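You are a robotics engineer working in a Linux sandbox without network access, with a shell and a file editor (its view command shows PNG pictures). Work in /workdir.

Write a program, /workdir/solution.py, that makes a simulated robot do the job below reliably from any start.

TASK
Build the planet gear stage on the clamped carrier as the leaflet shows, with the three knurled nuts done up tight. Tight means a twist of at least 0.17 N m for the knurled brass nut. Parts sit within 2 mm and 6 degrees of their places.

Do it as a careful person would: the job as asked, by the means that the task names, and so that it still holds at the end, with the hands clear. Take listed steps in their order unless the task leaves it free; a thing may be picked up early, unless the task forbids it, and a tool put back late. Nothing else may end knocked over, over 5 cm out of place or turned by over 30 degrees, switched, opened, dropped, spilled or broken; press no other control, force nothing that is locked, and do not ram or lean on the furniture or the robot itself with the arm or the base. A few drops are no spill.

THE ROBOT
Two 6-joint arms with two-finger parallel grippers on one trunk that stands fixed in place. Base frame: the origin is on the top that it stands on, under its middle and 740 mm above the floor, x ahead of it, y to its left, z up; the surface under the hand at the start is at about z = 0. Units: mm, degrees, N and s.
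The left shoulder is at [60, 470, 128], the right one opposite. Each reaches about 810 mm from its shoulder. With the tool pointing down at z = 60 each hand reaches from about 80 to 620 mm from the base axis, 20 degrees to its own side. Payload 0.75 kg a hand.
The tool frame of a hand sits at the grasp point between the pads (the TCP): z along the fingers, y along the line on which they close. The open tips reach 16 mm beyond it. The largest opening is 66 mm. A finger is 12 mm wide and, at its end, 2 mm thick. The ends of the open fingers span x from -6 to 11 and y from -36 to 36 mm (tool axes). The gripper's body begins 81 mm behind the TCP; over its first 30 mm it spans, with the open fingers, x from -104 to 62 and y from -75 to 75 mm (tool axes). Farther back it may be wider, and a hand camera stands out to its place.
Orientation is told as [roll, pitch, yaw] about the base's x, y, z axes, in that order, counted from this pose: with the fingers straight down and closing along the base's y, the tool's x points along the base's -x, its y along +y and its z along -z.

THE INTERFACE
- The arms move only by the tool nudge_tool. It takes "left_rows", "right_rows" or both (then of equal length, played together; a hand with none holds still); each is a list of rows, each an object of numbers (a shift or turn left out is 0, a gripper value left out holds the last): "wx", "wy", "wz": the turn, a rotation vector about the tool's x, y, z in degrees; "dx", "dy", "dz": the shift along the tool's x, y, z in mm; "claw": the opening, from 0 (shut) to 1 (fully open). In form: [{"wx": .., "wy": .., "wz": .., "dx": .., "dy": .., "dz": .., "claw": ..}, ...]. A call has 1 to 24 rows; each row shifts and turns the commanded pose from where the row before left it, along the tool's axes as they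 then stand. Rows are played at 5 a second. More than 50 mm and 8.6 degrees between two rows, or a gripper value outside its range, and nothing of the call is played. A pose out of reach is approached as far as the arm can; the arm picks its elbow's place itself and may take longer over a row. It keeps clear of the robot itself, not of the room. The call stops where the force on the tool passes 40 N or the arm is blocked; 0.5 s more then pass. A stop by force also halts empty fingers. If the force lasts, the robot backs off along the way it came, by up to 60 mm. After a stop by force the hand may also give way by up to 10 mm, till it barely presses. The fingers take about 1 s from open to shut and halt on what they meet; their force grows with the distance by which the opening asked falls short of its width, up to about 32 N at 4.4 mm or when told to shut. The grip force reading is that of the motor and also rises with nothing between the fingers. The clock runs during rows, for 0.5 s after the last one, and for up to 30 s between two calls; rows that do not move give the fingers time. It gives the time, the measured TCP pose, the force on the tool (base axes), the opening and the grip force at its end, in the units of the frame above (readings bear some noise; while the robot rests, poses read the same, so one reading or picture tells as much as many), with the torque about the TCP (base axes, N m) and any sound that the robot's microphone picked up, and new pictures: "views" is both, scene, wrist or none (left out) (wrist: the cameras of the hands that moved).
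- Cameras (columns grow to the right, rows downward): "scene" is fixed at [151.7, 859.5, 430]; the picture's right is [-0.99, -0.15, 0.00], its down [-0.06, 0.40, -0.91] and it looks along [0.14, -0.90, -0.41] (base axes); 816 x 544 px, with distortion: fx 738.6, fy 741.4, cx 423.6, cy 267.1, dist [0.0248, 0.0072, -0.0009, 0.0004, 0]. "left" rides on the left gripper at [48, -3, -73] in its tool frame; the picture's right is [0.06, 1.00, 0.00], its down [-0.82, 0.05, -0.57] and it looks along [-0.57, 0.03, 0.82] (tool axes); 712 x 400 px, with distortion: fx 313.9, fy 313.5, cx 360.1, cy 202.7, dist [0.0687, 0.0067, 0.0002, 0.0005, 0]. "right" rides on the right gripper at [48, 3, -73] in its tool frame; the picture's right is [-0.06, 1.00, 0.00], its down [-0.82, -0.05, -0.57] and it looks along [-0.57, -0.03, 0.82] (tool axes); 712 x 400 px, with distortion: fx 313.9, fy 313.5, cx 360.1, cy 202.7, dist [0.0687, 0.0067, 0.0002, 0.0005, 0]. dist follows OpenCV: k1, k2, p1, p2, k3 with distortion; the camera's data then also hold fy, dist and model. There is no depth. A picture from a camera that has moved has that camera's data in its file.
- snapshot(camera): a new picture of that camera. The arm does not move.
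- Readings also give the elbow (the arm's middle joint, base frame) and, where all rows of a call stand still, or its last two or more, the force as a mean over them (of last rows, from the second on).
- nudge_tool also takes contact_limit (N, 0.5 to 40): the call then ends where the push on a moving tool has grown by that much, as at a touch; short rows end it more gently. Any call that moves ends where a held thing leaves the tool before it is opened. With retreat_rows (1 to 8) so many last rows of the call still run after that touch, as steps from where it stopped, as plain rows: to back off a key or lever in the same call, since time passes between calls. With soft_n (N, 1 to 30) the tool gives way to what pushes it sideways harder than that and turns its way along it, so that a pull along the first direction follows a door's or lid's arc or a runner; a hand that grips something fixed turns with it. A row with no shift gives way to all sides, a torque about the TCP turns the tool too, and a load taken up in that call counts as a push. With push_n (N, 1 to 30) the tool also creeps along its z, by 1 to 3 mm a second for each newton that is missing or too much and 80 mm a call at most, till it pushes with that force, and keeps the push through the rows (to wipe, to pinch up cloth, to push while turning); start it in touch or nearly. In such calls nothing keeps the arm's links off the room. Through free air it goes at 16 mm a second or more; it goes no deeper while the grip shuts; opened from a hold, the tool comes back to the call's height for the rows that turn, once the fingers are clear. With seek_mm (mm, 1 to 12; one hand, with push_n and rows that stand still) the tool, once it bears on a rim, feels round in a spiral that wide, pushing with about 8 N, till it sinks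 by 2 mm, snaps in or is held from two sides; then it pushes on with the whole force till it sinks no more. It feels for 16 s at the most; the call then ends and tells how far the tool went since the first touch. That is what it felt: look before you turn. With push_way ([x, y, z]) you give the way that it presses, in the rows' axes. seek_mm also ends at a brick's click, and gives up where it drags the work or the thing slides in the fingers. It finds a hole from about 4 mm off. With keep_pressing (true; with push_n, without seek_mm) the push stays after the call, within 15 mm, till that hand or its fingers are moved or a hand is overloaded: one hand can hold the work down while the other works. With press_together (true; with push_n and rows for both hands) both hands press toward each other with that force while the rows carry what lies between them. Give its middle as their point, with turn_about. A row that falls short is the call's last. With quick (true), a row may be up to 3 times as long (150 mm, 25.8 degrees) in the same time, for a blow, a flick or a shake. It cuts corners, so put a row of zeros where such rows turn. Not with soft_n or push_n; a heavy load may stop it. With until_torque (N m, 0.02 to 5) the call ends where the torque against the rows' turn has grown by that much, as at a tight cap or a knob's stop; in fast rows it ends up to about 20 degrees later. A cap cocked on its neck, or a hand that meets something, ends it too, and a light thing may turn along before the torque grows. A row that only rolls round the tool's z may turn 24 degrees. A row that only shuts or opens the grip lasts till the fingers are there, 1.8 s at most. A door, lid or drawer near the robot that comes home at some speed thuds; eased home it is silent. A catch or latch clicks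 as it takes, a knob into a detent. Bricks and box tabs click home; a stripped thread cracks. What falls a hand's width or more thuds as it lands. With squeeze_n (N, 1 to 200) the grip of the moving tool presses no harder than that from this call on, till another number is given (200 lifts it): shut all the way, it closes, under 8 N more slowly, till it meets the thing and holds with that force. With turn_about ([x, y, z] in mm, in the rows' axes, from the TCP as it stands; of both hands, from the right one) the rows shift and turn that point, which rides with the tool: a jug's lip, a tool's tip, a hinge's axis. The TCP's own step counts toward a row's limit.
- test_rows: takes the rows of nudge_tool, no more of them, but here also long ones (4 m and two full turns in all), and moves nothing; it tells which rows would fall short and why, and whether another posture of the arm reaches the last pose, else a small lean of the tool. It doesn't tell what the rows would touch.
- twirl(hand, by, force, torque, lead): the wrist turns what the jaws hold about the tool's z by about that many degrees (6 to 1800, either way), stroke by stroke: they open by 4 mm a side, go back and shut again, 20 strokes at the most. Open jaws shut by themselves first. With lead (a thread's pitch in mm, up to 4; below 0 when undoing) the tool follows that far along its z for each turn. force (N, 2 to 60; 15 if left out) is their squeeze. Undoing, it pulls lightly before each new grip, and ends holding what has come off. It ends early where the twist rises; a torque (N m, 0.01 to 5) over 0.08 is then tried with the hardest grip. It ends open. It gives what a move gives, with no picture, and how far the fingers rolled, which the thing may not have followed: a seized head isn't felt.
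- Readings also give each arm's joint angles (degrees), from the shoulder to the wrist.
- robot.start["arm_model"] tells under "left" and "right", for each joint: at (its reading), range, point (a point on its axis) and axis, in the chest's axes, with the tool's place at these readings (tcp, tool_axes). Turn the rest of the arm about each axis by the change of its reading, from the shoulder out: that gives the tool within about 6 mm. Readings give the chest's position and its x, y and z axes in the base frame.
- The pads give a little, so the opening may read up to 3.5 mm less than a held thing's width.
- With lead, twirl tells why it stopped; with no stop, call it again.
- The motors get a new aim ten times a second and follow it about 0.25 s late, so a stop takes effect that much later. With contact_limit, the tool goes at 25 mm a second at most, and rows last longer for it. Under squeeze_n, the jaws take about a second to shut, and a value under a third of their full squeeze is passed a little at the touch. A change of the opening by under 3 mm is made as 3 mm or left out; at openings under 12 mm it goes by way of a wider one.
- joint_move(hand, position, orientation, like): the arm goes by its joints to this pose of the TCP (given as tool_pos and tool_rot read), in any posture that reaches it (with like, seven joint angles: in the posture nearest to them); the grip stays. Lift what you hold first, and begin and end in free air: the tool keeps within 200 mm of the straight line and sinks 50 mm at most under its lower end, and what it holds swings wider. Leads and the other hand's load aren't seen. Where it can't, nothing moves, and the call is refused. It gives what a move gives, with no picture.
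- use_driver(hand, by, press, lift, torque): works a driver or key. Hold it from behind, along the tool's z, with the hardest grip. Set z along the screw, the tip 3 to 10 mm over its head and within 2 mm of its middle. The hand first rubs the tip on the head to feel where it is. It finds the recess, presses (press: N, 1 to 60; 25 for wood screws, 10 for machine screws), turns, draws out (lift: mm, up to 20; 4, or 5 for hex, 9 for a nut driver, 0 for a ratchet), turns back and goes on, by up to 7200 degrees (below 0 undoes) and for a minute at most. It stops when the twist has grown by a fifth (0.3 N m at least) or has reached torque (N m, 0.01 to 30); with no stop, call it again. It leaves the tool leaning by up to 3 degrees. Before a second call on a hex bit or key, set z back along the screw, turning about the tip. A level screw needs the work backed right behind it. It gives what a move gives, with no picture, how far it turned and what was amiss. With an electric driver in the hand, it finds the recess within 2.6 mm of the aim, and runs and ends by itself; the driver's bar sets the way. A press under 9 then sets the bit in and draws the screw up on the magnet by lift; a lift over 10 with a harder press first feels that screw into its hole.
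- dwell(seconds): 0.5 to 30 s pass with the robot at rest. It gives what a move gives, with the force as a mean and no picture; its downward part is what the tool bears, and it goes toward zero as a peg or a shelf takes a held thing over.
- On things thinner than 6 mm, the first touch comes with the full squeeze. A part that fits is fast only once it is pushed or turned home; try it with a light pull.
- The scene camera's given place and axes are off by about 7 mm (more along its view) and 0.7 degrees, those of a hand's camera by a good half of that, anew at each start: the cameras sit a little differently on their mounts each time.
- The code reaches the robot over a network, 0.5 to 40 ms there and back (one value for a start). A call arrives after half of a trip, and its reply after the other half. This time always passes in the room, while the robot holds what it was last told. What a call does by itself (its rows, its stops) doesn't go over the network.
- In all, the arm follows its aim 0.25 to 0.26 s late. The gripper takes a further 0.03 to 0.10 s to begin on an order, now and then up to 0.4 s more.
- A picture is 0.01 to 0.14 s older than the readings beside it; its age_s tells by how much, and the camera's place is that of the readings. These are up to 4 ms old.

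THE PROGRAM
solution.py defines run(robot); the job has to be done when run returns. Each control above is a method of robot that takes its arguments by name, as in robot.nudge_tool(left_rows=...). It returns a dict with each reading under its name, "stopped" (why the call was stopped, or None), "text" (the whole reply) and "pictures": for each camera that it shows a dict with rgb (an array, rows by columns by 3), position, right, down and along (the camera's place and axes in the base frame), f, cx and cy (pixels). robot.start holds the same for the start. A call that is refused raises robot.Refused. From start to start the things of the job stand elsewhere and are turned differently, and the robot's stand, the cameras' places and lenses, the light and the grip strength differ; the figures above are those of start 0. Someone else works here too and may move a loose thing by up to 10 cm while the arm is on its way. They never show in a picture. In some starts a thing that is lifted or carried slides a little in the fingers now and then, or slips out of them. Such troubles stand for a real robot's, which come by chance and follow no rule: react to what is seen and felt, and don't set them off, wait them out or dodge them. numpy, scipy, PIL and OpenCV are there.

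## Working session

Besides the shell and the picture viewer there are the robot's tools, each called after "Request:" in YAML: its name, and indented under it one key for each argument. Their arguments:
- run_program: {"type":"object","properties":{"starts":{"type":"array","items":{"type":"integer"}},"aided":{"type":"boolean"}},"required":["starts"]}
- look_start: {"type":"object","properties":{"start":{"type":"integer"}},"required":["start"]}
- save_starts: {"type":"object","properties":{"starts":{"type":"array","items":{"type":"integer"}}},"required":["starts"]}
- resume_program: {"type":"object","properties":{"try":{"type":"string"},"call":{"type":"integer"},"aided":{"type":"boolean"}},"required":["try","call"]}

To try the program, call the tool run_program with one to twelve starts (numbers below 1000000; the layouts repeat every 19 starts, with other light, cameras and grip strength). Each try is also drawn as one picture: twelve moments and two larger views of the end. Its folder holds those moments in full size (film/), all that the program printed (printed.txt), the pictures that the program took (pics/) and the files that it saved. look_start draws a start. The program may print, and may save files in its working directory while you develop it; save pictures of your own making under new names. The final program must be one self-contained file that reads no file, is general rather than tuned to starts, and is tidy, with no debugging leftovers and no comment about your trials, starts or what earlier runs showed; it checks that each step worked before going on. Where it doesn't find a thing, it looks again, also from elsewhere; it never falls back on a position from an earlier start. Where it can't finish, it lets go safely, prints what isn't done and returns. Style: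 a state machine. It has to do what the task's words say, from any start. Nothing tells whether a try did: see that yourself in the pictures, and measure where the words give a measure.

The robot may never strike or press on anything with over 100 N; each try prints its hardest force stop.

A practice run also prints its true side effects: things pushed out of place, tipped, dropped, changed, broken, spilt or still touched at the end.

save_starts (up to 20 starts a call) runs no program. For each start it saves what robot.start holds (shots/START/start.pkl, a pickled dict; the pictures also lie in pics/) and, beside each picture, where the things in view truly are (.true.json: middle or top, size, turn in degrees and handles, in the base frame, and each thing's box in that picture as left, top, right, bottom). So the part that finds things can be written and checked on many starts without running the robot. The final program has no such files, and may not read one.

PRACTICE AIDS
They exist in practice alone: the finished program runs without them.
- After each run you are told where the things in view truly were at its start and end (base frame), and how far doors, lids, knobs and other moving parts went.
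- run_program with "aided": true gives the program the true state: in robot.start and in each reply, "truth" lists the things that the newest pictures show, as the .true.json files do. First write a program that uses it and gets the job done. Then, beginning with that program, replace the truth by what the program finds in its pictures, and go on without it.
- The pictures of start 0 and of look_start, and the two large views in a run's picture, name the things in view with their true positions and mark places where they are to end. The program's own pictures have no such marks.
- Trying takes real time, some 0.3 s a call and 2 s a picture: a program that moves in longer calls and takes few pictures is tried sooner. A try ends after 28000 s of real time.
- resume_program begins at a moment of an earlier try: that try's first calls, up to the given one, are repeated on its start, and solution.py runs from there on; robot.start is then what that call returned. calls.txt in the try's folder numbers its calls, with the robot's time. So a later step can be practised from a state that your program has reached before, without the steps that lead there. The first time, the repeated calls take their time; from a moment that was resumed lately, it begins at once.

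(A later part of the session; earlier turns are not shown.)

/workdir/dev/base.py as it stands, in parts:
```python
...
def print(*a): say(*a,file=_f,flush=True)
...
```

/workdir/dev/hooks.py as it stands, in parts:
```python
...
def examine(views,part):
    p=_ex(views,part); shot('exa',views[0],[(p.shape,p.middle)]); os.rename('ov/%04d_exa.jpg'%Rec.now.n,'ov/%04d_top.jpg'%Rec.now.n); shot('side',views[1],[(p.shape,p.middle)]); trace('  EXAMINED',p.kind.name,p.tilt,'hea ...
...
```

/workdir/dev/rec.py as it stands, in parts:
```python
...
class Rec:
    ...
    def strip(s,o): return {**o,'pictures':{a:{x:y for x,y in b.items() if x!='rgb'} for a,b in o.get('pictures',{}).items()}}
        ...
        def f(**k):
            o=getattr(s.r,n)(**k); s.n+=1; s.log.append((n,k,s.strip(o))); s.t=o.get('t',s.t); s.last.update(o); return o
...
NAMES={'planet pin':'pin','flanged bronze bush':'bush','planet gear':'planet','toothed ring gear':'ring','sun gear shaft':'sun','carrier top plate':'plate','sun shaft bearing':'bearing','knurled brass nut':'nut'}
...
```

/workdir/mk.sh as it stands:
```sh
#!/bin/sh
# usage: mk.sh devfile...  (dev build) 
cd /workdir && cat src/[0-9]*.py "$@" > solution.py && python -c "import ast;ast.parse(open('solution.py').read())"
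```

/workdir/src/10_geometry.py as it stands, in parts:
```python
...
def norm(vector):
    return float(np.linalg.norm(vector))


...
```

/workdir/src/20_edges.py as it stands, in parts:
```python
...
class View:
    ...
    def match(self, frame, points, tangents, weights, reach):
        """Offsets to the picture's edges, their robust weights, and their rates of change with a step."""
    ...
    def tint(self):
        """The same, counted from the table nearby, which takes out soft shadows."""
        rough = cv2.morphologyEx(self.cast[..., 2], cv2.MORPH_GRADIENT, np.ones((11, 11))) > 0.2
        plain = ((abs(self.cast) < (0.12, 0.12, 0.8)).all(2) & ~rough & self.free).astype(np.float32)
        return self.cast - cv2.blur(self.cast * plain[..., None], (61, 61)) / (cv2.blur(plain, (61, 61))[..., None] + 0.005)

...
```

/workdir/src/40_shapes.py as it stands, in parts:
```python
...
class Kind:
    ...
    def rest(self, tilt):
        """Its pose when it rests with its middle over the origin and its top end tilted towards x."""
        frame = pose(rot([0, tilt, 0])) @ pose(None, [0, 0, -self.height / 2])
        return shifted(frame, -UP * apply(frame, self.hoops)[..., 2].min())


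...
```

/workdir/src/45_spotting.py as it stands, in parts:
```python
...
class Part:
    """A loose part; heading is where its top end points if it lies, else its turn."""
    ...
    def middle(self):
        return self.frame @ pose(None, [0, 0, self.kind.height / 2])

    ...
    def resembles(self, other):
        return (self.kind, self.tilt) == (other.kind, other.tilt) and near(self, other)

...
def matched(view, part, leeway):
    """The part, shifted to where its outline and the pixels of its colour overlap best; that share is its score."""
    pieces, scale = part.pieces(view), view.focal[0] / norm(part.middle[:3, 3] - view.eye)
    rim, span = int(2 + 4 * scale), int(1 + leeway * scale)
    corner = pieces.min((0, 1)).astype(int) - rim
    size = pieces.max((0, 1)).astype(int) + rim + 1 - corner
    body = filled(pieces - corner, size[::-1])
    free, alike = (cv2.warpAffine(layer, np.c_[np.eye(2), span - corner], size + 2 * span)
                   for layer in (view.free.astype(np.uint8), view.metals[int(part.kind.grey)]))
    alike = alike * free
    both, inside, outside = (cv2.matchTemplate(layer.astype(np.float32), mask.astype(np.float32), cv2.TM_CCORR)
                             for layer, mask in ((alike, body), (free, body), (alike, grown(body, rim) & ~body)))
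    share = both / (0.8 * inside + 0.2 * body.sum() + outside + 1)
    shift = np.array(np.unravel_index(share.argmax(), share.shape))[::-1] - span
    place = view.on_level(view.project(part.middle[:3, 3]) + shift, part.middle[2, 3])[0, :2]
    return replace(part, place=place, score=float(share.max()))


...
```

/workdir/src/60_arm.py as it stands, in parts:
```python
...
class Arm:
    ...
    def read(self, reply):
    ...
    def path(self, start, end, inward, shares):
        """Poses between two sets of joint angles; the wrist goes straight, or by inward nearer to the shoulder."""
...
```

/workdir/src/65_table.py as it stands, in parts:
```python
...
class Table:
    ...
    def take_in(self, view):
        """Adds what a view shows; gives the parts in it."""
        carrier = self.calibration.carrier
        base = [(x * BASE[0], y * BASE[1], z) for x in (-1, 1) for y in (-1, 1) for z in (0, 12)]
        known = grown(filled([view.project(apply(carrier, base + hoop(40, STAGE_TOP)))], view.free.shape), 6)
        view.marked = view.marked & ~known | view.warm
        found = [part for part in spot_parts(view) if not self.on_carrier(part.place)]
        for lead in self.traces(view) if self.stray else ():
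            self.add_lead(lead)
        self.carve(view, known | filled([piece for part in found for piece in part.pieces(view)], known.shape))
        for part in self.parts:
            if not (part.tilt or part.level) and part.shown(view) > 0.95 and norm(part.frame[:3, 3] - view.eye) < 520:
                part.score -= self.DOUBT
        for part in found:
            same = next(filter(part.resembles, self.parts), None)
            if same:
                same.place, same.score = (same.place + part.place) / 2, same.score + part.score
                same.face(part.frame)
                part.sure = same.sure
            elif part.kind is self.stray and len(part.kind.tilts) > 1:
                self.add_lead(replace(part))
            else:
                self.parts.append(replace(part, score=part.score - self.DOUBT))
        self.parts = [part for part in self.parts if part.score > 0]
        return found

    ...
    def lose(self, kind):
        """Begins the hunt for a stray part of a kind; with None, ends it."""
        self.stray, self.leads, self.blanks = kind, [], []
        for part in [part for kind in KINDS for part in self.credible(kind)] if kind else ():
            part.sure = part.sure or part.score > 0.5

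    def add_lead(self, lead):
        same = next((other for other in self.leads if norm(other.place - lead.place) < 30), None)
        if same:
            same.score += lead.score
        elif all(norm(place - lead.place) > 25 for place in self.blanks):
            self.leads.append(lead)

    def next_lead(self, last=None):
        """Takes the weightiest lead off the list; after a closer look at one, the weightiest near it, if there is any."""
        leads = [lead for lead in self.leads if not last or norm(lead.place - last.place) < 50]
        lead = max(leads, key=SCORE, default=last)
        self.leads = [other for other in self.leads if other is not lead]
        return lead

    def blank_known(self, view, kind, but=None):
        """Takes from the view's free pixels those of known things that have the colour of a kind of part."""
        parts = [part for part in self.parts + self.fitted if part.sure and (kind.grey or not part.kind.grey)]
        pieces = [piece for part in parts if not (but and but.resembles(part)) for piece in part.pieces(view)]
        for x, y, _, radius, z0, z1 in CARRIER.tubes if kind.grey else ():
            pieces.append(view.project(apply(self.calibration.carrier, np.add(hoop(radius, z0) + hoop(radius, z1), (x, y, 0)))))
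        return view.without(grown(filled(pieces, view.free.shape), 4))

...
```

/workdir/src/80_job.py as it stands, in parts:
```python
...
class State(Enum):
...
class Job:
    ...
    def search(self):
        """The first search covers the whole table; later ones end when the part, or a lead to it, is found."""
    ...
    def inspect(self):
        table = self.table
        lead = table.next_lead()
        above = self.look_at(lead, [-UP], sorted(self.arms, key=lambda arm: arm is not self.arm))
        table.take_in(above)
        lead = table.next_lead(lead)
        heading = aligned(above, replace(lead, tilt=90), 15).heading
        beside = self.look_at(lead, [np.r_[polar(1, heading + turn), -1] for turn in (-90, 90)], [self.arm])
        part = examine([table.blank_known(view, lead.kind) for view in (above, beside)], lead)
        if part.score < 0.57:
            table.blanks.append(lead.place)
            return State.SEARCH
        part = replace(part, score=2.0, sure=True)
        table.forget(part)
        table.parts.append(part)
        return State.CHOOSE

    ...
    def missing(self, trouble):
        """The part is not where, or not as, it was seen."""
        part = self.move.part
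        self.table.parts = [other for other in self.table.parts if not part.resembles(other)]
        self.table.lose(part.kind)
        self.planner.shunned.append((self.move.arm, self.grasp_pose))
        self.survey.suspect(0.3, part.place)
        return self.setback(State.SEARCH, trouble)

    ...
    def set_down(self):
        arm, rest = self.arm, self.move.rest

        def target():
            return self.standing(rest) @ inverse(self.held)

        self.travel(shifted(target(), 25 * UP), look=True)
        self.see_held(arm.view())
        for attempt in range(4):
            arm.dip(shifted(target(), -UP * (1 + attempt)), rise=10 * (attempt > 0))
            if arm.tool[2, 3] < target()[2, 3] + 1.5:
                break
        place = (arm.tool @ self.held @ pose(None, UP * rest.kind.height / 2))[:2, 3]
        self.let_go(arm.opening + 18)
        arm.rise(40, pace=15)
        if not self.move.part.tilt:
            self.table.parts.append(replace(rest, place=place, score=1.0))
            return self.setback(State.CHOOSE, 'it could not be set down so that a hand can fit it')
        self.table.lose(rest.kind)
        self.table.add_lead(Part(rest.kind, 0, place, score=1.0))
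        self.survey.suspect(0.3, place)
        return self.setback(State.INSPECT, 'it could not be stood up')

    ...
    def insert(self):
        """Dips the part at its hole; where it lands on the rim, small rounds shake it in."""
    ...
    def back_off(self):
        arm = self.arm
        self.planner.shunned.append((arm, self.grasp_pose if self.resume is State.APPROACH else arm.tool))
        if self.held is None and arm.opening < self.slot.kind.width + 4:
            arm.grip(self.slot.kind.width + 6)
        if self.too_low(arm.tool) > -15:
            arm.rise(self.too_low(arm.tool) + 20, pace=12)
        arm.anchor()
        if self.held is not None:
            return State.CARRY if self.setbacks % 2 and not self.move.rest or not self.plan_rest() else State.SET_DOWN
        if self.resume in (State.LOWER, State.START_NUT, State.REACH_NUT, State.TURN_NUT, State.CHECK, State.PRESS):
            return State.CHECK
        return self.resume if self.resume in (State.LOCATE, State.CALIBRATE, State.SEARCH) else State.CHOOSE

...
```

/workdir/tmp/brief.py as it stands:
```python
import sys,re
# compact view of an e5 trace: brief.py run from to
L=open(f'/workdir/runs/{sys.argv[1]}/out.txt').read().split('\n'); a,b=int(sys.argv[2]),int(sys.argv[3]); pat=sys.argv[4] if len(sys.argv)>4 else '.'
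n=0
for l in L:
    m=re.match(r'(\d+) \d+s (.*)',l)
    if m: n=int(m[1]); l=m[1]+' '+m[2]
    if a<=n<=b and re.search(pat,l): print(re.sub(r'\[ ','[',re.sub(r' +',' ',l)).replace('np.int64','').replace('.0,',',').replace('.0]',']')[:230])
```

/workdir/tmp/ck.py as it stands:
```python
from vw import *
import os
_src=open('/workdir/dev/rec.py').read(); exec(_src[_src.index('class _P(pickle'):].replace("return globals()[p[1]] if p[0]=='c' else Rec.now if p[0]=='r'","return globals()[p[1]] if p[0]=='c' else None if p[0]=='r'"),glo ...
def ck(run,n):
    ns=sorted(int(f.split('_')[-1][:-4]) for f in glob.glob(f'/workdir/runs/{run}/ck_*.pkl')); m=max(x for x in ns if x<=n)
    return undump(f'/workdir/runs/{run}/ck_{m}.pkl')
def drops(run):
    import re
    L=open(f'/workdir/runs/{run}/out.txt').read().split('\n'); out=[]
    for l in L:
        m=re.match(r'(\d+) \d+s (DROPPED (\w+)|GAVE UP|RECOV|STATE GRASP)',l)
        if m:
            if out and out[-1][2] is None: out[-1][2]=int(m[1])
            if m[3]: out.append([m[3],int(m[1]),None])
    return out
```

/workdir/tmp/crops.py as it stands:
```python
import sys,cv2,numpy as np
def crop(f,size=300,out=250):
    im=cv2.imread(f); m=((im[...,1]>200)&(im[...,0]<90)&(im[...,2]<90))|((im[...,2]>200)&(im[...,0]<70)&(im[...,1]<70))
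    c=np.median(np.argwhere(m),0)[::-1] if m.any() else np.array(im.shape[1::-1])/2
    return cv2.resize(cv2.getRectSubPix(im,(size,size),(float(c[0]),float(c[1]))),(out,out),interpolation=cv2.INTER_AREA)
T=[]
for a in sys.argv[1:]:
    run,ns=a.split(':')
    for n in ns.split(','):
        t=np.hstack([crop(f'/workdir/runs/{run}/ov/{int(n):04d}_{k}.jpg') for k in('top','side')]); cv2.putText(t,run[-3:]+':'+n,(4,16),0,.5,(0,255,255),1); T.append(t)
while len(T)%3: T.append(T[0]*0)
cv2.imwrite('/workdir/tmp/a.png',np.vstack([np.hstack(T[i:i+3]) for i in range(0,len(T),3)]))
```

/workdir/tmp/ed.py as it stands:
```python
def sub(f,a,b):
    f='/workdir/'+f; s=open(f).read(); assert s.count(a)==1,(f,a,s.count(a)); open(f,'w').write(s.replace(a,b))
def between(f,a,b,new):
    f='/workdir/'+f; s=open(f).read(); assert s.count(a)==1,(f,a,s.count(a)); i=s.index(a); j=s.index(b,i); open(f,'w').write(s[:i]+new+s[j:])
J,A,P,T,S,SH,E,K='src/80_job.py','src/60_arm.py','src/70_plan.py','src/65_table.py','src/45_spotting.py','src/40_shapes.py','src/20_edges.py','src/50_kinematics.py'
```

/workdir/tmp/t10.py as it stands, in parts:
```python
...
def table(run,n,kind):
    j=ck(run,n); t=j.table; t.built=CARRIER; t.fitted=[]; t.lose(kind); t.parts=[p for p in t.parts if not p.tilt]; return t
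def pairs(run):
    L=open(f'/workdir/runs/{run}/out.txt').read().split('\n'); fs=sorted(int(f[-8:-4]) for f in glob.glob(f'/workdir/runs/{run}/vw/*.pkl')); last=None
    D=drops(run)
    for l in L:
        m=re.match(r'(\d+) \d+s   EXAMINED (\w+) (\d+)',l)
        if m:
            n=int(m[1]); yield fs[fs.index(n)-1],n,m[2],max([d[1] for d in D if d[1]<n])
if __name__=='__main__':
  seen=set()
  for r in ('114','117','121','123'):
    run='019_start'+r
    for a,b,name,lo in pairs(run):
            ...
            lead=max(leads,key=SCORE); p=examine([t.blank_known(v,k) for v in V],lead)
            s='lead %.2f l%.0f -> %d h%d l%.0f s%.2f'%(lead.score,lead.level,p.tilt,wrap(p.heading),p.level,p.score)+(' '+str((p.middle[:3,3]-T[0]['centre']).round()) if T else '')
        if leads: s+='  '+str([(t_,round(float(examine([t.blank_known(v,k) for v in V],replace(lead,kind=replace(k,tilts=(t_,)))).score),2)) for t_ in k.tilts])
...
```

View /workdir/tmp/a.png

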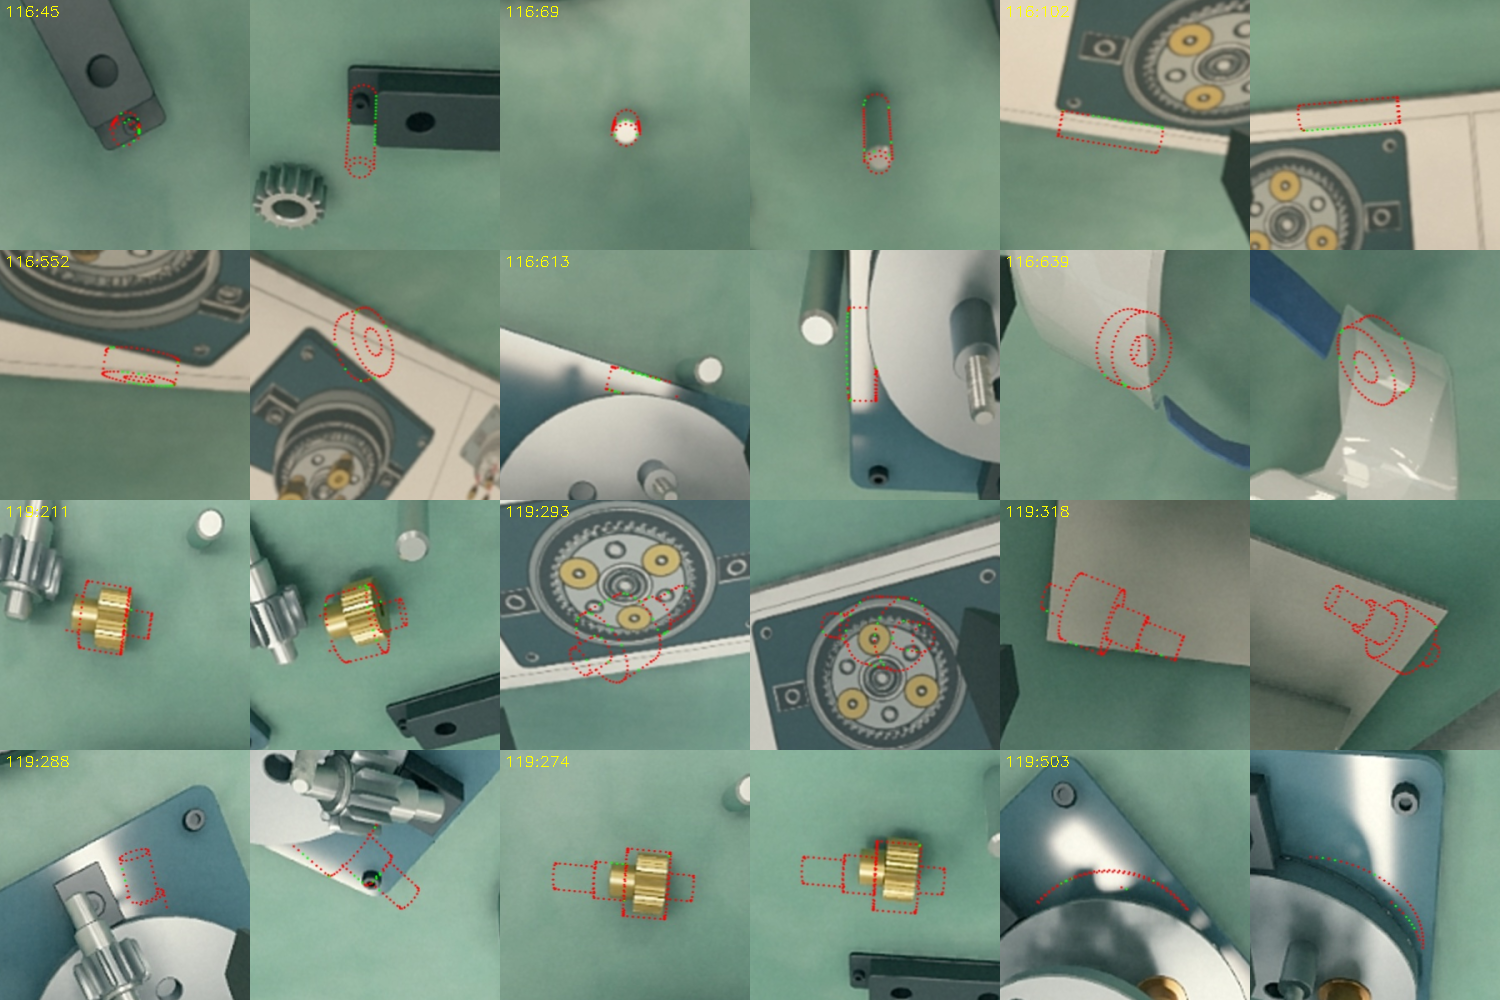

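```bash
cd /workdir && sed -n 235,300p src/20_edges.py; cat > tmp/mkex.py <<'E'
from t10 import *
def cases():
    for run in sorted(os.path.basename(d) for d in glob.glob('/workdir/runs/02*')):
        if not os.path.exists(f'/workdir/runs/{run}/vw'): continue
        L=open(f'/workdir/runs/{run}/out.txt').read().split('\n'); fs=sorted(int(f[-8:-4]) for f in glob.glob(f'/workdir/runs/{run}/vw/*.pkl'))
        for l in L:
            m=re.match(r'(\d+) \d+s (STATE INSPECT|  EXAMINED (\w+))',l)
            if m and not m[3]: c=int(m[1])
            elif m and m[3]!='plate': n=int(m[1]); yield run,c,fs[fs.index(n)-1],n,m[3]
    seen=set()
    for r in ('114','117','121','123'):
        run='019_start'+r
        for a,b,name,lo in pairs(run):
            key=(r,name,tuple(np.round(vw(run,a).e['part'][2]/15)))
            if key not in seen: seen.add(key); yield run,lo,a,b,name
def case(run,c,a,b,name):
    k=K[name]; V=[vw(run,a),vw(run,b)]
    if run<'020':
        t=table(run,c,None)
        for p in t.parts: p.sure=False
        t.lose(k); last=Part(k,0,V[0].e['part'][2])
    else:
        t=ck(run,c).table; last=t.next_lead(); last.sure=False
    t.take_in(V[0]); lead=t.next_lead(last)
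    T=[x for v in V for x in v.e['truth'] if NAMES.get(x['name'])==name and norm(x['centre'][:2]-lead.place)<30]
    return t,V,lead,T
if __name__=='__main__':
    part=int(sys.argv[1])
    for i,c in enumerate(cases()):
        if i%2!=part: continue
        t,V,lead,T=case(*c); k=lead.kind; W=[t.blank_known(v,k) for v in V]
        O=[examine(W,replace(lead,kind=replace(k,tilts=k.tilts))) ]
        p=O[0]
        print(k.name,'T%3.0f'%T[0]['tilt'] if T else 'F   ','%.2f'%p.score,'t%d l%d'%(p.tilt,p.level),'lead %.2f'%lead.score,'S'*lead.sure,c[0][2]+c[0][-3:],c[3],(p.middle[:3,3]-T[0]['centre']).round() if T else '')
E
cat > tmp/ex.sh <<'E'
cd /workdir/tmp; (OMP_NUM_THREADS=1 python mkex.py 0 > ex0.txt 2>&1 &  OMP_NUM_THREADS=1 python mkex.py 1 > ex1.txt 2>&1; wait); sort ex0.txt ex1.txt > ex.txt
E
```

```text
        maps = np.pad(self.edge_maps, ((0, 0), (span, span), (span, span)), constant_values=0.15)
        votes = np.zeros((2 * span + 1, 2 * span + 1), np.float32)
        for (u, v), way, weight in zip(np.round(pixels).astype(int), ways, weights):
            votes += weight * maps[way, v:v + 2 * span + 1, u:u + 2 * span + 1]
        best = np.array(np.unravel_index(votes.argmax(), votes.shape))[::-1] - span
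        return shifted(frame, self.eye + depth * self.rays(self.project(middle) + best)[0] - middle)

    @cached_property
    def edge_maps(self):
        """For eight directions, how clearly each pixel lies on an edge across that direction."""
        image = cv2.GaussianBlur(self.rgb, (0, 0), 1.2)
        light = image.mean(2, keepdims=True) + 40
        gx, gy = (cv2.Sobel(image, -1, *order, scale=0.125) / light for order in ((1, 0), (0, 1)))
        xx, xy, yy = (gx * gx).sum(2), (gx * gy).sum(2), (gy * gy).sum(2)
        total = xx + yy + 1e-9
        strength = np.clip(np.sqrt(total) / 0.08 - 0.15, 0, 1)
        maps = []
        for way in range(8):
            c, s = polar(1, 22.5 * way).astype(np.float32)
            maps.append(np.where(self.free, strength * ((c * c * xx + 2 * c * s * xy + s * s * yy) / total) ** 3, 0.15))
        return np.array(maps, np.float32)

    @cached_property
    def cast(self):
        """Redness, blueness and brightness (logarithms), each counted from that of the green table."""
        logs = np.log(cv2.GaussianBlur(self.rgb, (0, 0), 1.0) + 4)
        cast = np.dstack([logs[..., 0] - logs[..., 1], logs[..., 2] - logs[..., 1], logs[..., 1]])
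        green = (cast[..., 0] < -0.18) & (cast[..., 1] < 0.05) & (cast[..., 2] > 4.0) & self.free
        return cast - np.median(cast[green] if green.sum() > 500 else cast.reshape(-1, 3), axis=0)

    @cached_property
    def tint(self):
        """The same, counted from the table nearby, which takes out soft shadows."""
        rough = cv2.morphologyEx(self.cast[..., 2], cv2.MORPH_GRADIENT, np.ones((11, 11))) > 0.2
        plain = ((abs(self.cast) < (0.12, 0.12, 0.8)).all(2) & ~rough & self.free).astype(np.float32)
        return self.cast - cv2.blur(self.cast * plain[..., None], (61, 61)) / (cv2.blur(plain, (61, 61))[..., None] + 0.005)

    @cached_property
    def warm(self):
        """The pixels that are redder than the table, as bare metal is."""
        return self.tint[..., 0] > 0.12

    @cached_property
    def metals(self):
        """How far each pixel looks like a yellow metal, and how far like any metal, from 0 to 1."""
        return np.clip([(-self.tint[..., 1] - 0.1) / 0.25, (self.tint[..., 0] - 0.02) / 0.1], 0, 1)

    @cached_property
    def marked(self):
        """The pixels that don't show the table."""
        return self.warm | (abs(self.tint[..., 1]) > 0.2) | (abs(self.tint[..., 2]) > 0.3)


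def filled(pieces, size):
    """The mask of an outline, given by the pixels of each of its convex pieces."""
    mask = np.zeros(size, np.uint8)
    for pixels in pieces:
        cv2.fillConvexPoly(mask, cv2.convexHull(np.round(pixels * 8).astype(np.int32)), 1, shift=3)
    return mask > 0


def grown(mask, pixels):
    disc = cv2.getStructuringElement(cv2.MORPH_ELLIPSE, (2 * pixels + 1, 2 * pixels + 1))
    return cv2.dilate(mask.astype(np.uint8), disc) > 0
```

```bash
cd /workdir && python - <<'E'
import sys; sys.path.insert(0,'tmp')
from ed import *
sub(E,'''        """How far each pixel looks like a yellow metal, and how far like any metal, from 0 to 1."""
        return np.clip([(-self.tint[..., 1] - 0.1) / 0.25, (self.tint[..., 0] - 0.02) / 0.1], 0, 1)''','''        """How far each pixel looks like a yellow metal, and how far like a grey one, from 0 to 1."""
        yellow, bare = np.clip([(-self.tint[..., 1] - 0.1) / 0.25, (self.tint[..., 0] - 0.02) / 0.1], 0, 1)
        return yellow, bare * (1 - yellow)''')
sub(S,"0.2 * body.sum() + outside + 1)","0.2 * body.sum() + 2 * outside + 1)")
sub(T,"self.add_lead(replace(part))","self.add_lead(replace(part, sure=True))")
sub(T,"            same.score += lead.score\n","            same.score, same.sure = same.score + lead.score, same.sure or lead.sure\n")
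sub(T,"        return lead\n","        return replace(lead, sure=lead.sure or bool(last and last.sure))\n")
E
time sh tmp/ex.sh; cut -c1-70 tmp/ex.txt | awk '$2!="F" || $3>0.42' | column -c 200
```

```text
real	1m33.259s
user	2m56.776s
sys	0m0.650s
bash: column: command not found
```

```bash
cd /workdir && cut -c1-70 tmp/ex.txt | awk '$2!="F" || $3>0.42' | tr -s ' ' | paste - - | cut -c1-170; grep -c " F " tmp/ex.txt
```

```text
bearing F 0.43 t90 l10 lead 0.18 0116 623 	bearing F 0.44 t45 l12 lead 0.80 0116 639 
bearing F 0.47 t76 l0 lead 0.58 0116 610 	bearing F 0.50 t90 l0 lead 0.25 0116 552 
bearing F 0.52 t0 l0 lead 0.51 9123 397 	bearing F 0.54 t90 l0 lead 0.30 0116 548 
bearing F 0.57 t90 l10 lead 0.36 0116 613 	bearing F 0.70 t90 l0 lead 0.00 9123 421 
bearing T 0 0.81 t0 l0 lead 1.27 S 0119 414 [2. 3. 0.]	bearing T 0 0.85 t0 l0 lead 1.51 S 9121 455 [1. 1. 0.]
bearing T 90 0.73 t90 l0 lead 0.46 9123 395 [4. 1. 0.]	bush T 0 0.77 t0 l0 lead 1.61 S 9117 143 [ 1. -2. -0.]
bush T 0 0.79 t0 l0 lead 1.49 S 0116 208 [ 3. 4. -0.]	bush T 0 0.80 t0 l0 lead 0.65 S 0119 124 [ 0. 3. -0.]
bush T 0 0.81 t0 l0 lead 0.56 S 0116 145 [ 0. 2. -0.]	bush T 0 0.84 t0 l0 lead 1.63 S 9117 130 [-1. -2. -0.]
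bush T102 0.82 t101 l0 lead 1.43 S 0116 192 [3. 5. 0.]	bush T102 0.84 t101 l0 lead 0.98 9121 186 [ 3. -2. 0.]
bush T102 0.84 t101 l0 lead 1.39 S 9121 163 [ 3. -2. 0.]	bush T102 0.84 t101 l0 lead 1.45 S 9121 199 [ 3. -3. 0.]
bush T102 0.85 t101 l0 lead 0.85 0116 163 [-1. 5. 0.]	bush T102 0.86 t101 l0 lead 1.00 9121 230 [ 3. -4. 0.]
nut T 0 0.82 t0 l0 lead 1.53 S 0116 259 [4. 3. 0.]	nut T 0 0.88 t0 l0 lead 1.45 S 0119 179 [-2. 3. 0.]
nut T 64 0.86 t65 l0 lead 1.22 S 9121 324 [ 5. -2. -0.]	nut T 64 0.90 t65 l0 lead 1.19 S 9123 272 [ 7. 5. -0.]
nut T 64 0.91 t65 l0 lead 1.24 S 9117 232 [ 3. 2. -0.]	nut T 90 0.71 t90 l0 lead 1.13 S 0116 245 [ 5. 3. -0.]
nut T 90 0.72 t90 l0 lead 1.27 S 9121 285 [ 4. -3. -0.]	nut T 90 0.74 t90 l0 lead 1.11 S 0119 159 [ 2. 3. -0.]
nut T 90 0.77 t90 l0 lead 0.96 9123 210 [ 9. 3. -0.]	nut T 90 0.80 t90 l0 lead 1.46 S 9123 248 [ 9. 3. -0.]
nut T 90 0.82 t90 l0 lead 1.43 S 9117 255 [ 3. 2. -0.]	nut T 90 0.85 t90 l0 lead 1.23 S 9121 340 [ 6. -2. -0.]
nut T 90 0.86 t90 l0 lead 1.46 S 9117 192 [ 3. 1. -0.]	nut T180 0.77 t180 l0 lead 1.56 S 0116 231 [-0. 3. 0.]
nut T180 0.81 t180 l0 lead 0.64 S 9114 235 [ 2. -2. 0.]	nut T180 0.81 t180 l0 lead 0.95 S 9114 178 [ 0. -3. 0.]
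nut T180 0.83 t180 l0 lead 1.50 S 9123 233 [9. 3. 0.]	pin F 0.48 t90 l0 lead 0.55 0116 102 
pin F 0.53 t0 l0 lead 0.75 0116 45 	pin T 0 0.48 t0 l0 lead 0.68 S 0116 69 [ 1. 1. -0.]
pin T 0 0.67 t0 l0 lead 0.72 S 0119 100 [-3. 2. -0.]	pin T 0 0.76 t0 l0 lead 1.61 S 0116 119 [ 1. 2. -0.]
pin T 68 0.64 t111 l1 lead 0.87 9123 48 [6. 2. 2.]	pin T 68 0.67 t118 l0 lead 0.88 9123 43 [6. 2. 3.]
pin T 90 0.67 t90 l0 lead 1.00 9121 102 [ 5. -1. 0.]	pin T 90 0.68 t90 l0 lead 0.74 9121 123 [ 5. -3. 0.]
pin T 90 0.72 t90 l0 lead 0.72 0119 60 [-6. 4. 0.]	pin T 90 0.73 t90 l0 lead 1.45 S 0119 87 [-3. 1. 0.]
pin T 90 0.75 t90 l0 lead 0.62 0119 45 [-0. 4. 0.]	pin T 90 0.76 t90 l0 lead 1.18 S 9121 42 [ 5. -1. 0.]
pin T 90 0.77 t90 l0 lead 0.77 9121 67 [ 5. -2. 0.]	pin T 90 0.83 t90 l10 lead 0.90 0116 49 [-3. -0. 0.]
pin T180 0.73 t0 l0 lead 0.80 S 0119 75 [-4. 5. -0.]	planet T 0 0.88 t0 l0 lead 1.57 S 0119 388 [-1. 3. 0.]
sun F 0.45 t96 l0 lead 0.64 0119 309 	sun F 0.47 t79 l0 lead 0.67 0119 318 
sun F 0.49 t135 l0 lead 0.52 0119 211 	sun F 0.53 t0 l10 lead 0.27 0119 293 
sun T 0 0.74 t0 l0 lead 1.19 S 0116 462 [-2. 3. 0.]	sun T 0 0.76 t0 l0 lead 1.25 S 0116 508 [-0. 2. 0.]
sun T 0 0.77 t0 l0 lead 1.17 S 0119 259 [-7. 3. 0.]	sun T 90 0.67 t90 l0 lead 0.59 9117 369 [ 6. 3. -1.]
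sun T 90 0.71 t90 l0 lead 1.86 S 0119 243 [-8. 2. -1.]	sun T 90 0.74 t90 l0 lead 1.16 S 9114 345 [ 1. -3. 0.]
sun T 90 0.74 t90 l0 lead 1.34 S 9114 329 [ 1. -3. 0.]	sun T 90 0.77 t90 l0 lead 0.91 0119 229 [-8. 3. -1.]
sun T 90 0.78 t90 l0 lead 1.17 S 0116 448 [-1. 2. -1.]	sun T 90 0.79 t90 l0 lead 1.39 S 0116 416 [-1. 1. -1.]
sun T 90 0.79 t90 l0 lead 1.40 S 9114 255 [ 1. -4. -1.]	sun T 90 0.79 t90 l0 lead 1.42 S 9114 287 [ 1. -3. -1.]
sun T 90 0.80 t90 l0 lead 0.93 9123 326 [ 9. 2. -1.]	sun T 90 0.80 t90 l0 lead 0.93 9123 340 [10. 2. 0.]
sun T 90 0.82 t90 l0 lead 1.40 S 9117 301 [3. 2. 0.]	sun T 90 0.83 t90 l0 lead 0.98 0116 430 [-0. 0. 0.]
sun T 90 0.83 t90 l0 lead 1.32 S 0116 489 [-0. 1. 0.]	sun T108 0.67 t107 l0 lead 1.37 S 9114 267 [ 1. -5. -0.]
sun T108 0.70 t107 l0 lead 1.32 S 9114 313 [ 1. -3. -0.]	sun T108 0.71 t107 l0 lead 0.90 0116 474 [-1. 3. -0.]
sun T108 0.74 t107 l0 lead 0.93 9117 284 [ 1. 0. -0.]	sun T108 0.76 t107 l0 lead 1.43 S 9123 311 [ 8. 2. -0.]
43
```

```bash
cd /workdir && python - <<'E'
import sys; sys.path.insert(0,'tmp')
from ed import *
sub(J,"if part.score < 0.57:","if part.score < (0.45 if lead.sure else 0.58):")
sub(J,"Part(rest.kind, 0, place, score=1.0)","Part(rest.kind, 0, place, score=1.0, sure=True)")
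sub(J,"self.table.parts = [other for other in self.table.parts if not part.resembles(other)]","self.table.parts = [other for other in self.table.parts if not (part.resembles(other) or other.tilt or other.level)]")
sub(J,"""        return self.resume if self.resume in (State.LOCATE""","""        if self.resume is State.GRASP:
            return self.missing(self.trouble)
        return self.resume if self.resume in (State.LOCATE""")
E
python tmp/brief.py 020_start119 134 143; ls runs/020_start119/ov | grep '^013[5-9]'
```

```text
134 grip 21 -> 20.9
134 STATE CHECK 9
135 see car 0.64 n467 [0.1 0.2 0. 0. ] 
135 placed 0.64 n109 [0.4 -0.1 0.6 0. 0.4 0. ] TRUE [313. 25.] [24, 43] t0 y-150.0
135 placed 0.64 n111 [0.6 -0.7 3.4 0.3 0.3 0. ] TRUE [313. 25.] [24, 43] t0 y-150.0
135 STATE CHOOSE 10
135 PLAN nut right cost 1.8 at [140.7 -127.3] tilt 0 score 2.80 lean 8 span 24 
135 STATE APPROACH 10
137 see part 0.78 n77 [-0.1 1.7 -0.4 0. ] TRUE [141. -129.] [0, 22] t0 y62.0
138 see part 0.00 n147 [0. 0. 0. 0.] 
138 SETBACK 1 it was not where it had been seen at [139.6 -121.9 48.1]
138 STATE SEARCH 10
138 STATE CHOOSE 10
138 PLAN nut right cost 4.3 at [72.8 -309.5] tilt 0 score 1.13 lean 16 span 24 
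138 STATE APPROACH 10
140 see part 0.93 n69 [-0. -0.1 0. 0. ] TRUE [71. -312.] [0, 22] t0 y-126.0
141 see part 0.64 n130 [0.1 0.3 -0.3 0. ] TRUE [71. -312.] [0, 22] t0 y-126.0
141 STATE GRASP 10
142 dip [-0.3 -0.3 -0.2] F [1. 0.1 3.7]
142 see part 0.56 n153 [0.6 -0.2 0.1 -0. ] TRUE [71. -312.] [0, 22] t0 y-126.0
143 grip 0 -> 22.0
0135_placed.jpg
0137_part.jpg
0138_part.jpg
```

```bash
cd /workdir && cp -r src old/src_v4 && ./mk.sh dev/rec.py dev/hooks.py
```

```text
(no output)
```

Request:
run_program:
  starts: [134,135,141,136]
  aided: true

```text
start 134: the program ran to its end; ended at 1647 s after 830 calls; force stops 0; side effects: none; picture: runs/021_start134/film.png
truly, at the start (base frame, mm): planet pin middle [113.0, 78.0, 20.0], turned -142.0 degrees; flanged bronze bush middle [164.0, 87.0, 10.0], turned -128.0 degrees; planet gear middle [42.0, 287.0, 8.0], turned 15.0 degrees; planet pin middle [62.0, 55.0, 20.0], turned -149.0 degrees; flanged bronze bush middle [99.0, 135.0, 10.0], turned 175.0 degrees; planet gear middle [246.0, 51.0, 8.0], turned -39.0 degrees; planet pin middle [280.0, 139.0, 20.0], turned 124.0 degrees; flanged bronze bush middle [345.0, 133.0, 10.0], turned 12.0 degrees; planet gear middle [79.0, 223.0, 8.0], turned -95.0 degrees; toothed ring gear middle [21.0, -291.0, 9.0], turned -152.0 degrees; sun gear shaft middle [57.0, -175.0, 27.0], turned -80.0 degrees; carrier top plate middle [274.0, -462.0, 9.0], turned -171.0 degrees; knurled brass nut middle [263.0, -174.0, 11.0], turned -86.0 degrees; knurled brass nut middle [197.0, -324.0, 11.0], turned -21.0 degrees; knurled brass nut middle [185.0, -163.0, 11.0], turned 5.0 degrees; safety goggles middle [455.0, 425.0, 37.0], turned -105.0 degrees
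truly, at the end (base frame, mm): planet pin middle [122.0, -2.0, 32.0], turned -132.0 degrees; flanged bronze bush middle [162.0, -25.0, 34.0], turned -154.0 degrees; planet gear middle [122.0, -48.0, 34.0], turned 14.0 degrees; planet pin middle [122.0, -48.0, 32.0], turned 172.0 degrees; flanged bronze bush middle [122.0, -48.0, 34.0], turned 168.0 degrees; planet gear middle [162.0, -25.0, 34.0], turned 18.0 degrees; planet pin middle [162.0, -25.0, 32.0], turned 102.0 degrees; flanged bronze bush middle [122.0, -2.0, 34.0], turned -32.0 degrees; planet gear middle [122.0, -2.0, 34.0], turned -84.0 degrees; toothed ring gear middle [135.0, -24.0, 33.0], turned -161.0 degrees; sun gear shaft middle [135.0, -25.0, 41.0], turned -78.0 degrees; carrier top plate middle [135.0, -26.0, 52.0], turned -90.0 degrees; sun shaft bearing middle [135.0, -25.0, 58.0], turned -163.0 degrees; knurled brass nut middle [150.0, -50.0, 63.0], turned 100.0 degrees; knurled brass nut middle [106.0, -25.0, 63.0], turned -61.0 degrees; knurled brass nut middle [150.0, 0.0, 63.0], turned -16.0 degrees
The stage is built and the three nuts are tight.
1911 1647

start 135: the program ran to its end; ended at 1399 s after 661 calls; force stops 0; side effects: none; picture: runs/021_start135/film.png
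truly, at the start (base frame, mm): planet pin middle [165.0, -21.0, 20.0], turned 149.0 degrees; flanged bronze bush middle [-41.0, 176.0, 10.0], turned -106.0 degrees; planet gear middle [330.0, -45.0, 8.0], turned 23.0 degrees; planet pin middle [248.0, 136.0, 20.0], turned -141.0 degrees; flanged bronze bush middle [97.0, 5.0, 10.0], turned 170.0 degrees; planet gear middle [371.0, 105.0, 8.0], turned -149.0 degrees; planet pin middle [398.0, 242.0, 20.0], turned 141.0 degrees; flanged bronze bush middle [134.0, 246.0, 10.0], turned -23.0 degrees; planet gear middle [46.0, 140.0, 8.0], turned 93.0 degrees; toothed ring gear middle [78.0, -265.0, 9.0], turned -42.0 degrees; sun gear shaft middle [238.0, -336.0, 27.0], turned 75.0 degrees; carrier top plate middle [457.0, -315.0, 9.0], turned 145.0 degrees; sun shaft bearing middle [392.0, -76.0, 4.0], turned 46.0 degrees; knurled brass nut middle [275.0, -167.0, 11.0], turned -97.0 degrees; knurled brass nut middle [348.0, -171.0, 11.0], turned -21.0 degrees; knurled brass nut middle [261.0, -212.0, 11.0], turned -38.0 degrees
truly, at the end (base frame, mm): planet pin middle [221.0, -48.0, 32.0], turned -91.0 degrees; flanged bronze bush middle [221.0, -48.0, 34.0], turned 9.0 degrees; planet gear middle [222.0, -2.0, 34.0], turned -111.0 degrees; flanged bronze bush middle [222.0, -1.0, 34.0], turned 149.0 degrees; planet gear middle [262.0, -24.0, 34.0], turned -125.0 degrees; planet pin middle [222.0, -1.0, 32.0], turned 11.0 degrees; flanged bronze bush middle [262.0, -24.0, 34.0], turned -97.0 degrees; planet gear middle [221.0, -48.0, 34.0], turned 59.0 degrees; toothed ring gear middle [235.0, -26.0, 33.0], turned -71.0 degrees; sun gear shaft middle [235.0, -25.0, 41.0], turned 43.0 degrees; carrier top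 plate middle [235.0, -25.0, 52.0], turned -90.0 degrees; sun shaft bearing middle [235.0, -25.0, 58.0], turned -125.0 degrees; knurled brass nut middle [250.0, -50.0, 63.0], turned -116.0 degrees; knurled brass nut middle [250.0, 0.0, 63.0], turned -98.0 degrees; knurled brass nut middle [206.0, -25.0, 63.0], turned -75.0 degrees; masking tape middle [555.0, -495.0, 13.0], turned -80.0 degrees
The stage is built and the three nuts are tight.
1725 1399

start 141: the program ran to its end; ended at 1360 s after 654 calls; force stops 0; side effects: none; picture: runs/021_start141/film.png
truly, at the start (base frame, mm): planet pin middle [375.0, 153.0, 20.0], turned 115.0 degrees; flanged bronze bush middle [118.0, 303.0, 10.0], turned 27.0 degrees; planet gear middle [532.0, 245.0, 8.0], turned -10.0 degrees; planet pin middle [260.0, 253.0, 20.0], turned 175.0 degrees; flanged bronze bush middle [217.0, 415.0, 10.0], turned 62.0 degrees; planet gear middle [527.0, 149.0, 8.0], turned -81.0 degrees; planet pin middle [185.0, 141.0, 20.0], turned -160.0 degrees; flanged bronze bush middle [413.0, 270.0, 10.0], turned 108.0 degrees; planet gear middle [329.0, 239.0, 8.0], turned 168.0 degrees; toothed ring gear middle [183.0, -190.0, 9.0], turned -160.0 degrees; sun gear shaft middle [448.0, -219.0, 27.0], turned 51.0 degrees; carrier top plate middle [350.0, -163.0, 9.0], turned 78.0 degrees; sun shaft bearing middle [489.0, -112.0, 4.0], turned 43.0 degrees; knurled brass nut middle [344.0, -422.0, 11.0], turned -146.0 degrees; knurled brass nut middle [440.0, -381.0, 11.0], turned 26.0 degrees; knurled brass nut middle [500.0, -312.0, 11.0], turned -3.0 degrees
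truly, at the end (base frame, mm): planet gear middle [372.0, 48.0, 34.0], turned -121.0 degrees; planet pin middle [372.0, 1.0, 32.0], turned 125.0 degrees; planet gear middle [372.0, 1.0, 34.0], turned -138.0 degrees; planet pin middle [372.0, 48.0, 32.0], turned -34.0 degrees; planet gear middle [412.0, 26.0, 34.0], turned 80.0 degrees; toothed ring gear middle [384.0, 24.0, 33.0], turned 129.0 degrees; sun gear shaft middle [385.0, 25.0, 41.0], turned 116.0 degrees; carrier top plate middle [385.0, 25.0, 52.0], turned 150.0 degrees; sun shaft bearing middle [385.0, 25.0, 58.0], turned -104.0 degrees; knurled brass nut middle [399.0, 0.0, 63.0], turned -131.0 degrees; knurled brass nut middle [356.0, 25.0, 63.0], turned 60.0 degrees; knurled brass nut middle [399.0, 50.0, 63.0], turned 34.0 degrees
The stage is built and the three nuts are tight.
1769 1360

start 136: the program ran to its end; ended at 1306 s after 628 calls; force stops 0; side effects: none; picture: runs/021_start136/film.png
truly, at the start (base frame, mm): planet pin middle [367.0, 71.0, 20.0], turned -46.0 degrees; flanged bronze bush middle [147.0, 100.0, 10.0], turned -127.0 degrees; planet gear middle [515.0, -103.0, 8.0], turned -63.0 degrees; planet pin middle [455.0, -56.0, 20.0], turned 33.0 degrees; flanged bronze bush middle [526.0, -8.0, 10.0], turned -39.0 degrees; planet gear middle [279.0, -3.0, 8.0], turned -88.0 degrees; planet pin middle [433.0, 234.0, 20.0], turned 1.0 degrees; flanged bronze bush middle [92.0, 138.0, 10.0], turned 148.0 degrees; planet gear middle [222.0, 27.0, 8.0], turned 112.0 degrees; toothed ring gear middle [89.0, -236.0, 9.0], turned -39.0 degrees; sun gear shaft middle [460.0, -227.0, 27.0], turned -82.0 degrees; carrier top plate middle [232.0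, -557.0, 9.0], turned 34.0 degrees; sun shaft bearing middle [355.0, -280.0, 4.0], turned 140.0 degrees; knurled brass nut middle [231.0, -235.0, 11.0], turned 115.0 degrees; knurled brass nut middle [357.0, -498.0, 11.0], turned -180.0 degrees; knurled brass nut middle [425.0, -278.0, 11.0], turned 48.0 degrees
truly, at the end (base frame, mm): planet pin middle [322.0, -102.0, 32.0], turned -79.0 degrees; flanged bronze bush middle [362.0, -125.0, 34.0], turned 148.0 degrees; planet gear middle [321.0, -148.0, 34.0], turned 113.0 degrees; planet pin middle [362.0, -125.0, 32.0], turned 34.0 degrees; planet pin middle [321.0, -148.0, 32.0], turned -44.0 degrees; flanged bronze bush middle [322.0, -102.0, 34.0], turned -125.0 degrees; planet gear middle [322.0, -101.0, 34.0], turned 111.0 degrees; toothed ring gear middle [335.0, -126.0, 33.0], turned -69.0 degrees; sun gear shaft middle [335.0, -125.0, 41.0], turned -174.0 degrees; carrier top plate middle [335.0, -125.0, 52.0], turned 150.0 degrees; sun shaft bearing middle [335.0, -125.0, 58.0], turned 131.0 degrees; knurled brass nut middle [349.0, -150.0, 63.0], turned 89.0 degrees; knurled brass nut middle [306.0, -125.0, 63.0], turned 156.0 degrees; knurled brass nut middle [350.0, -100.0, 63.0], turned 21.0 degrees
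The stage is built and the three nuts are tight.
1522 1306
```

```bash
cd /workdir; cat > tmp/sum.py <<'E'
import sys,re,glob
for d in sorted(glob.glob(f'/workdir/runs/{sys.argv[1]}*')):
    L=open(d+'/out.txt').read().split('\n'); print('==',d[14:]); nut=[]; dips=0; kind=''; D=[]
    for l in L:
        m=re.match(r'(\d+) \d+s (.*)',l)
        if not m:
            if l.strip(): print(l[:150])
            continue
        n,t=m[1],re.sub(' +',' ',m[2].strip())
        if t.startswith('PLAN'): kind=t.split()[1]
        if t.startswith('STATE'):
            st=t.split()[1]
            if st=='INSERT': dips=0
            if st in('LOWER','START_NUT'): D.append(f'{kind[:2]}{dips}')
            if st=='PRESS': D.append('P')
            if st=='CHECK' and nut: print('  nut',n,' '.join(nut)); nut=[]
        if t.startswith('dip'): dips+=1
        if t.startswith('judge'):
            v=[int(x) for x in re.search(r'\[(.*?)\]',t)[1].split()]; nut.append('%d/%s'%(max(v),t.split(']')[1].split()[0]))
        if re.match('SETBACK|STOP|NOPLAN|EXAM|Trace',t) and 'set down so' not in t: print(' ',n,kind,t[:140])
        if 'set down so' in t: D.append('H')
    print(' ',' '.join(D))
E
python tmp/sum.py 021
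```

```text
== 021_start134
  nut 381 7/0 8/0 34/1 30/2 26/3 30/4
  385 nut SETBACK 1 it was not where it had been seen at [ 208.3 -319.8 49.5]
  390 nut EXAMINED nut 90 heading 171 [ 262.3 -333.5 11.8] level 0.0 score 0.72 truly [([256.0, -332.0, 12.0], 90, -99.0)]
  401 nut SETBACK 2 it could not be stood up at [ 316.3 -434.9 62.7]
  406 nut EXAMINED nut 0 heading 0 [ 313.5 -433.6 11. ] level 0.0 score 0.80 truly []
  nut 699 21/1 21/1 21/2 22/3 19/3 20/3 31/3 29/4
  nut 826 14/0 25/1 29/2 23/3 26/4
  pi2 pi3 H pi2 bu2 bu2 bu2 pl2 pl2 pl3 ri3 su2 pl2 be2 nu2 nu3 nu2
== 021_start135
  236 plate SETBACK 1 it slipped from the fingers at [ 462.8 -313. 98.1]
  nut 409 9/0 8/0 38/1 31/2 28/3 32/4
  nut 537 10/0 35/1 36/2 37/3 30/4
  nut 657 10/0 28/1 33/2 32/3 33/4
  pi2 pi3 pi2 bu2 H bu2 H bu2 pl2 pl2 H pl2 ri2 su5 pl2 be2 P nu2 nu2 nu2
== 021_start136
  346 nut SETBACK 1 the fingers came off it at [ 353.8 -101. 77.1]
  nut 373 8/0 37/0 19/1 26/2 38/3 30/4
  nut 509 9/0 7/0 35/0 26/1 29/2 37/3 29/4
  nut 624 8/0 21/1 37/2 33/3 40/4
  pi2 pi2 H pi2 bu2 bu4 H bu3 pl2 pl2 pl2 ri2 su2 pl2 be3 P nu2 nu2 nu2
== 021_start141
  121 planet SETBACK 1 it slipped from the fingers at [336.6 233.4 93.9]
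  129 planet EXAMINED planet 0 heading 0 [333. 233. 8.] level 0.0 score 0.86 truly []
  218 plate SETBACK 1 the right hand cannot reach [390. 25. 81.] at [385.2 15.1 91.5]
  222 plate SETBACK 2 the right hand cannot reach [390. 24. 92.] at [376. 1.1 101.8]
  235 plate SETBACK 4 it slipped from the fingers at [ 245.4 -107.8 123.3]
  nut 398 5/0 23/1 20/2 22/3 27/4
  nut 529 7/0 27/1 28/2 19/3 22/4
  nut 650 13/0 22/1 21/2 23/2 27/3 26/4
  pi2 pi3 pi2 bu2 bu2 bu2 pl2 pl2 pl2 ri2 su3 H pl2 be2 P nu2 nu2 nu2
```

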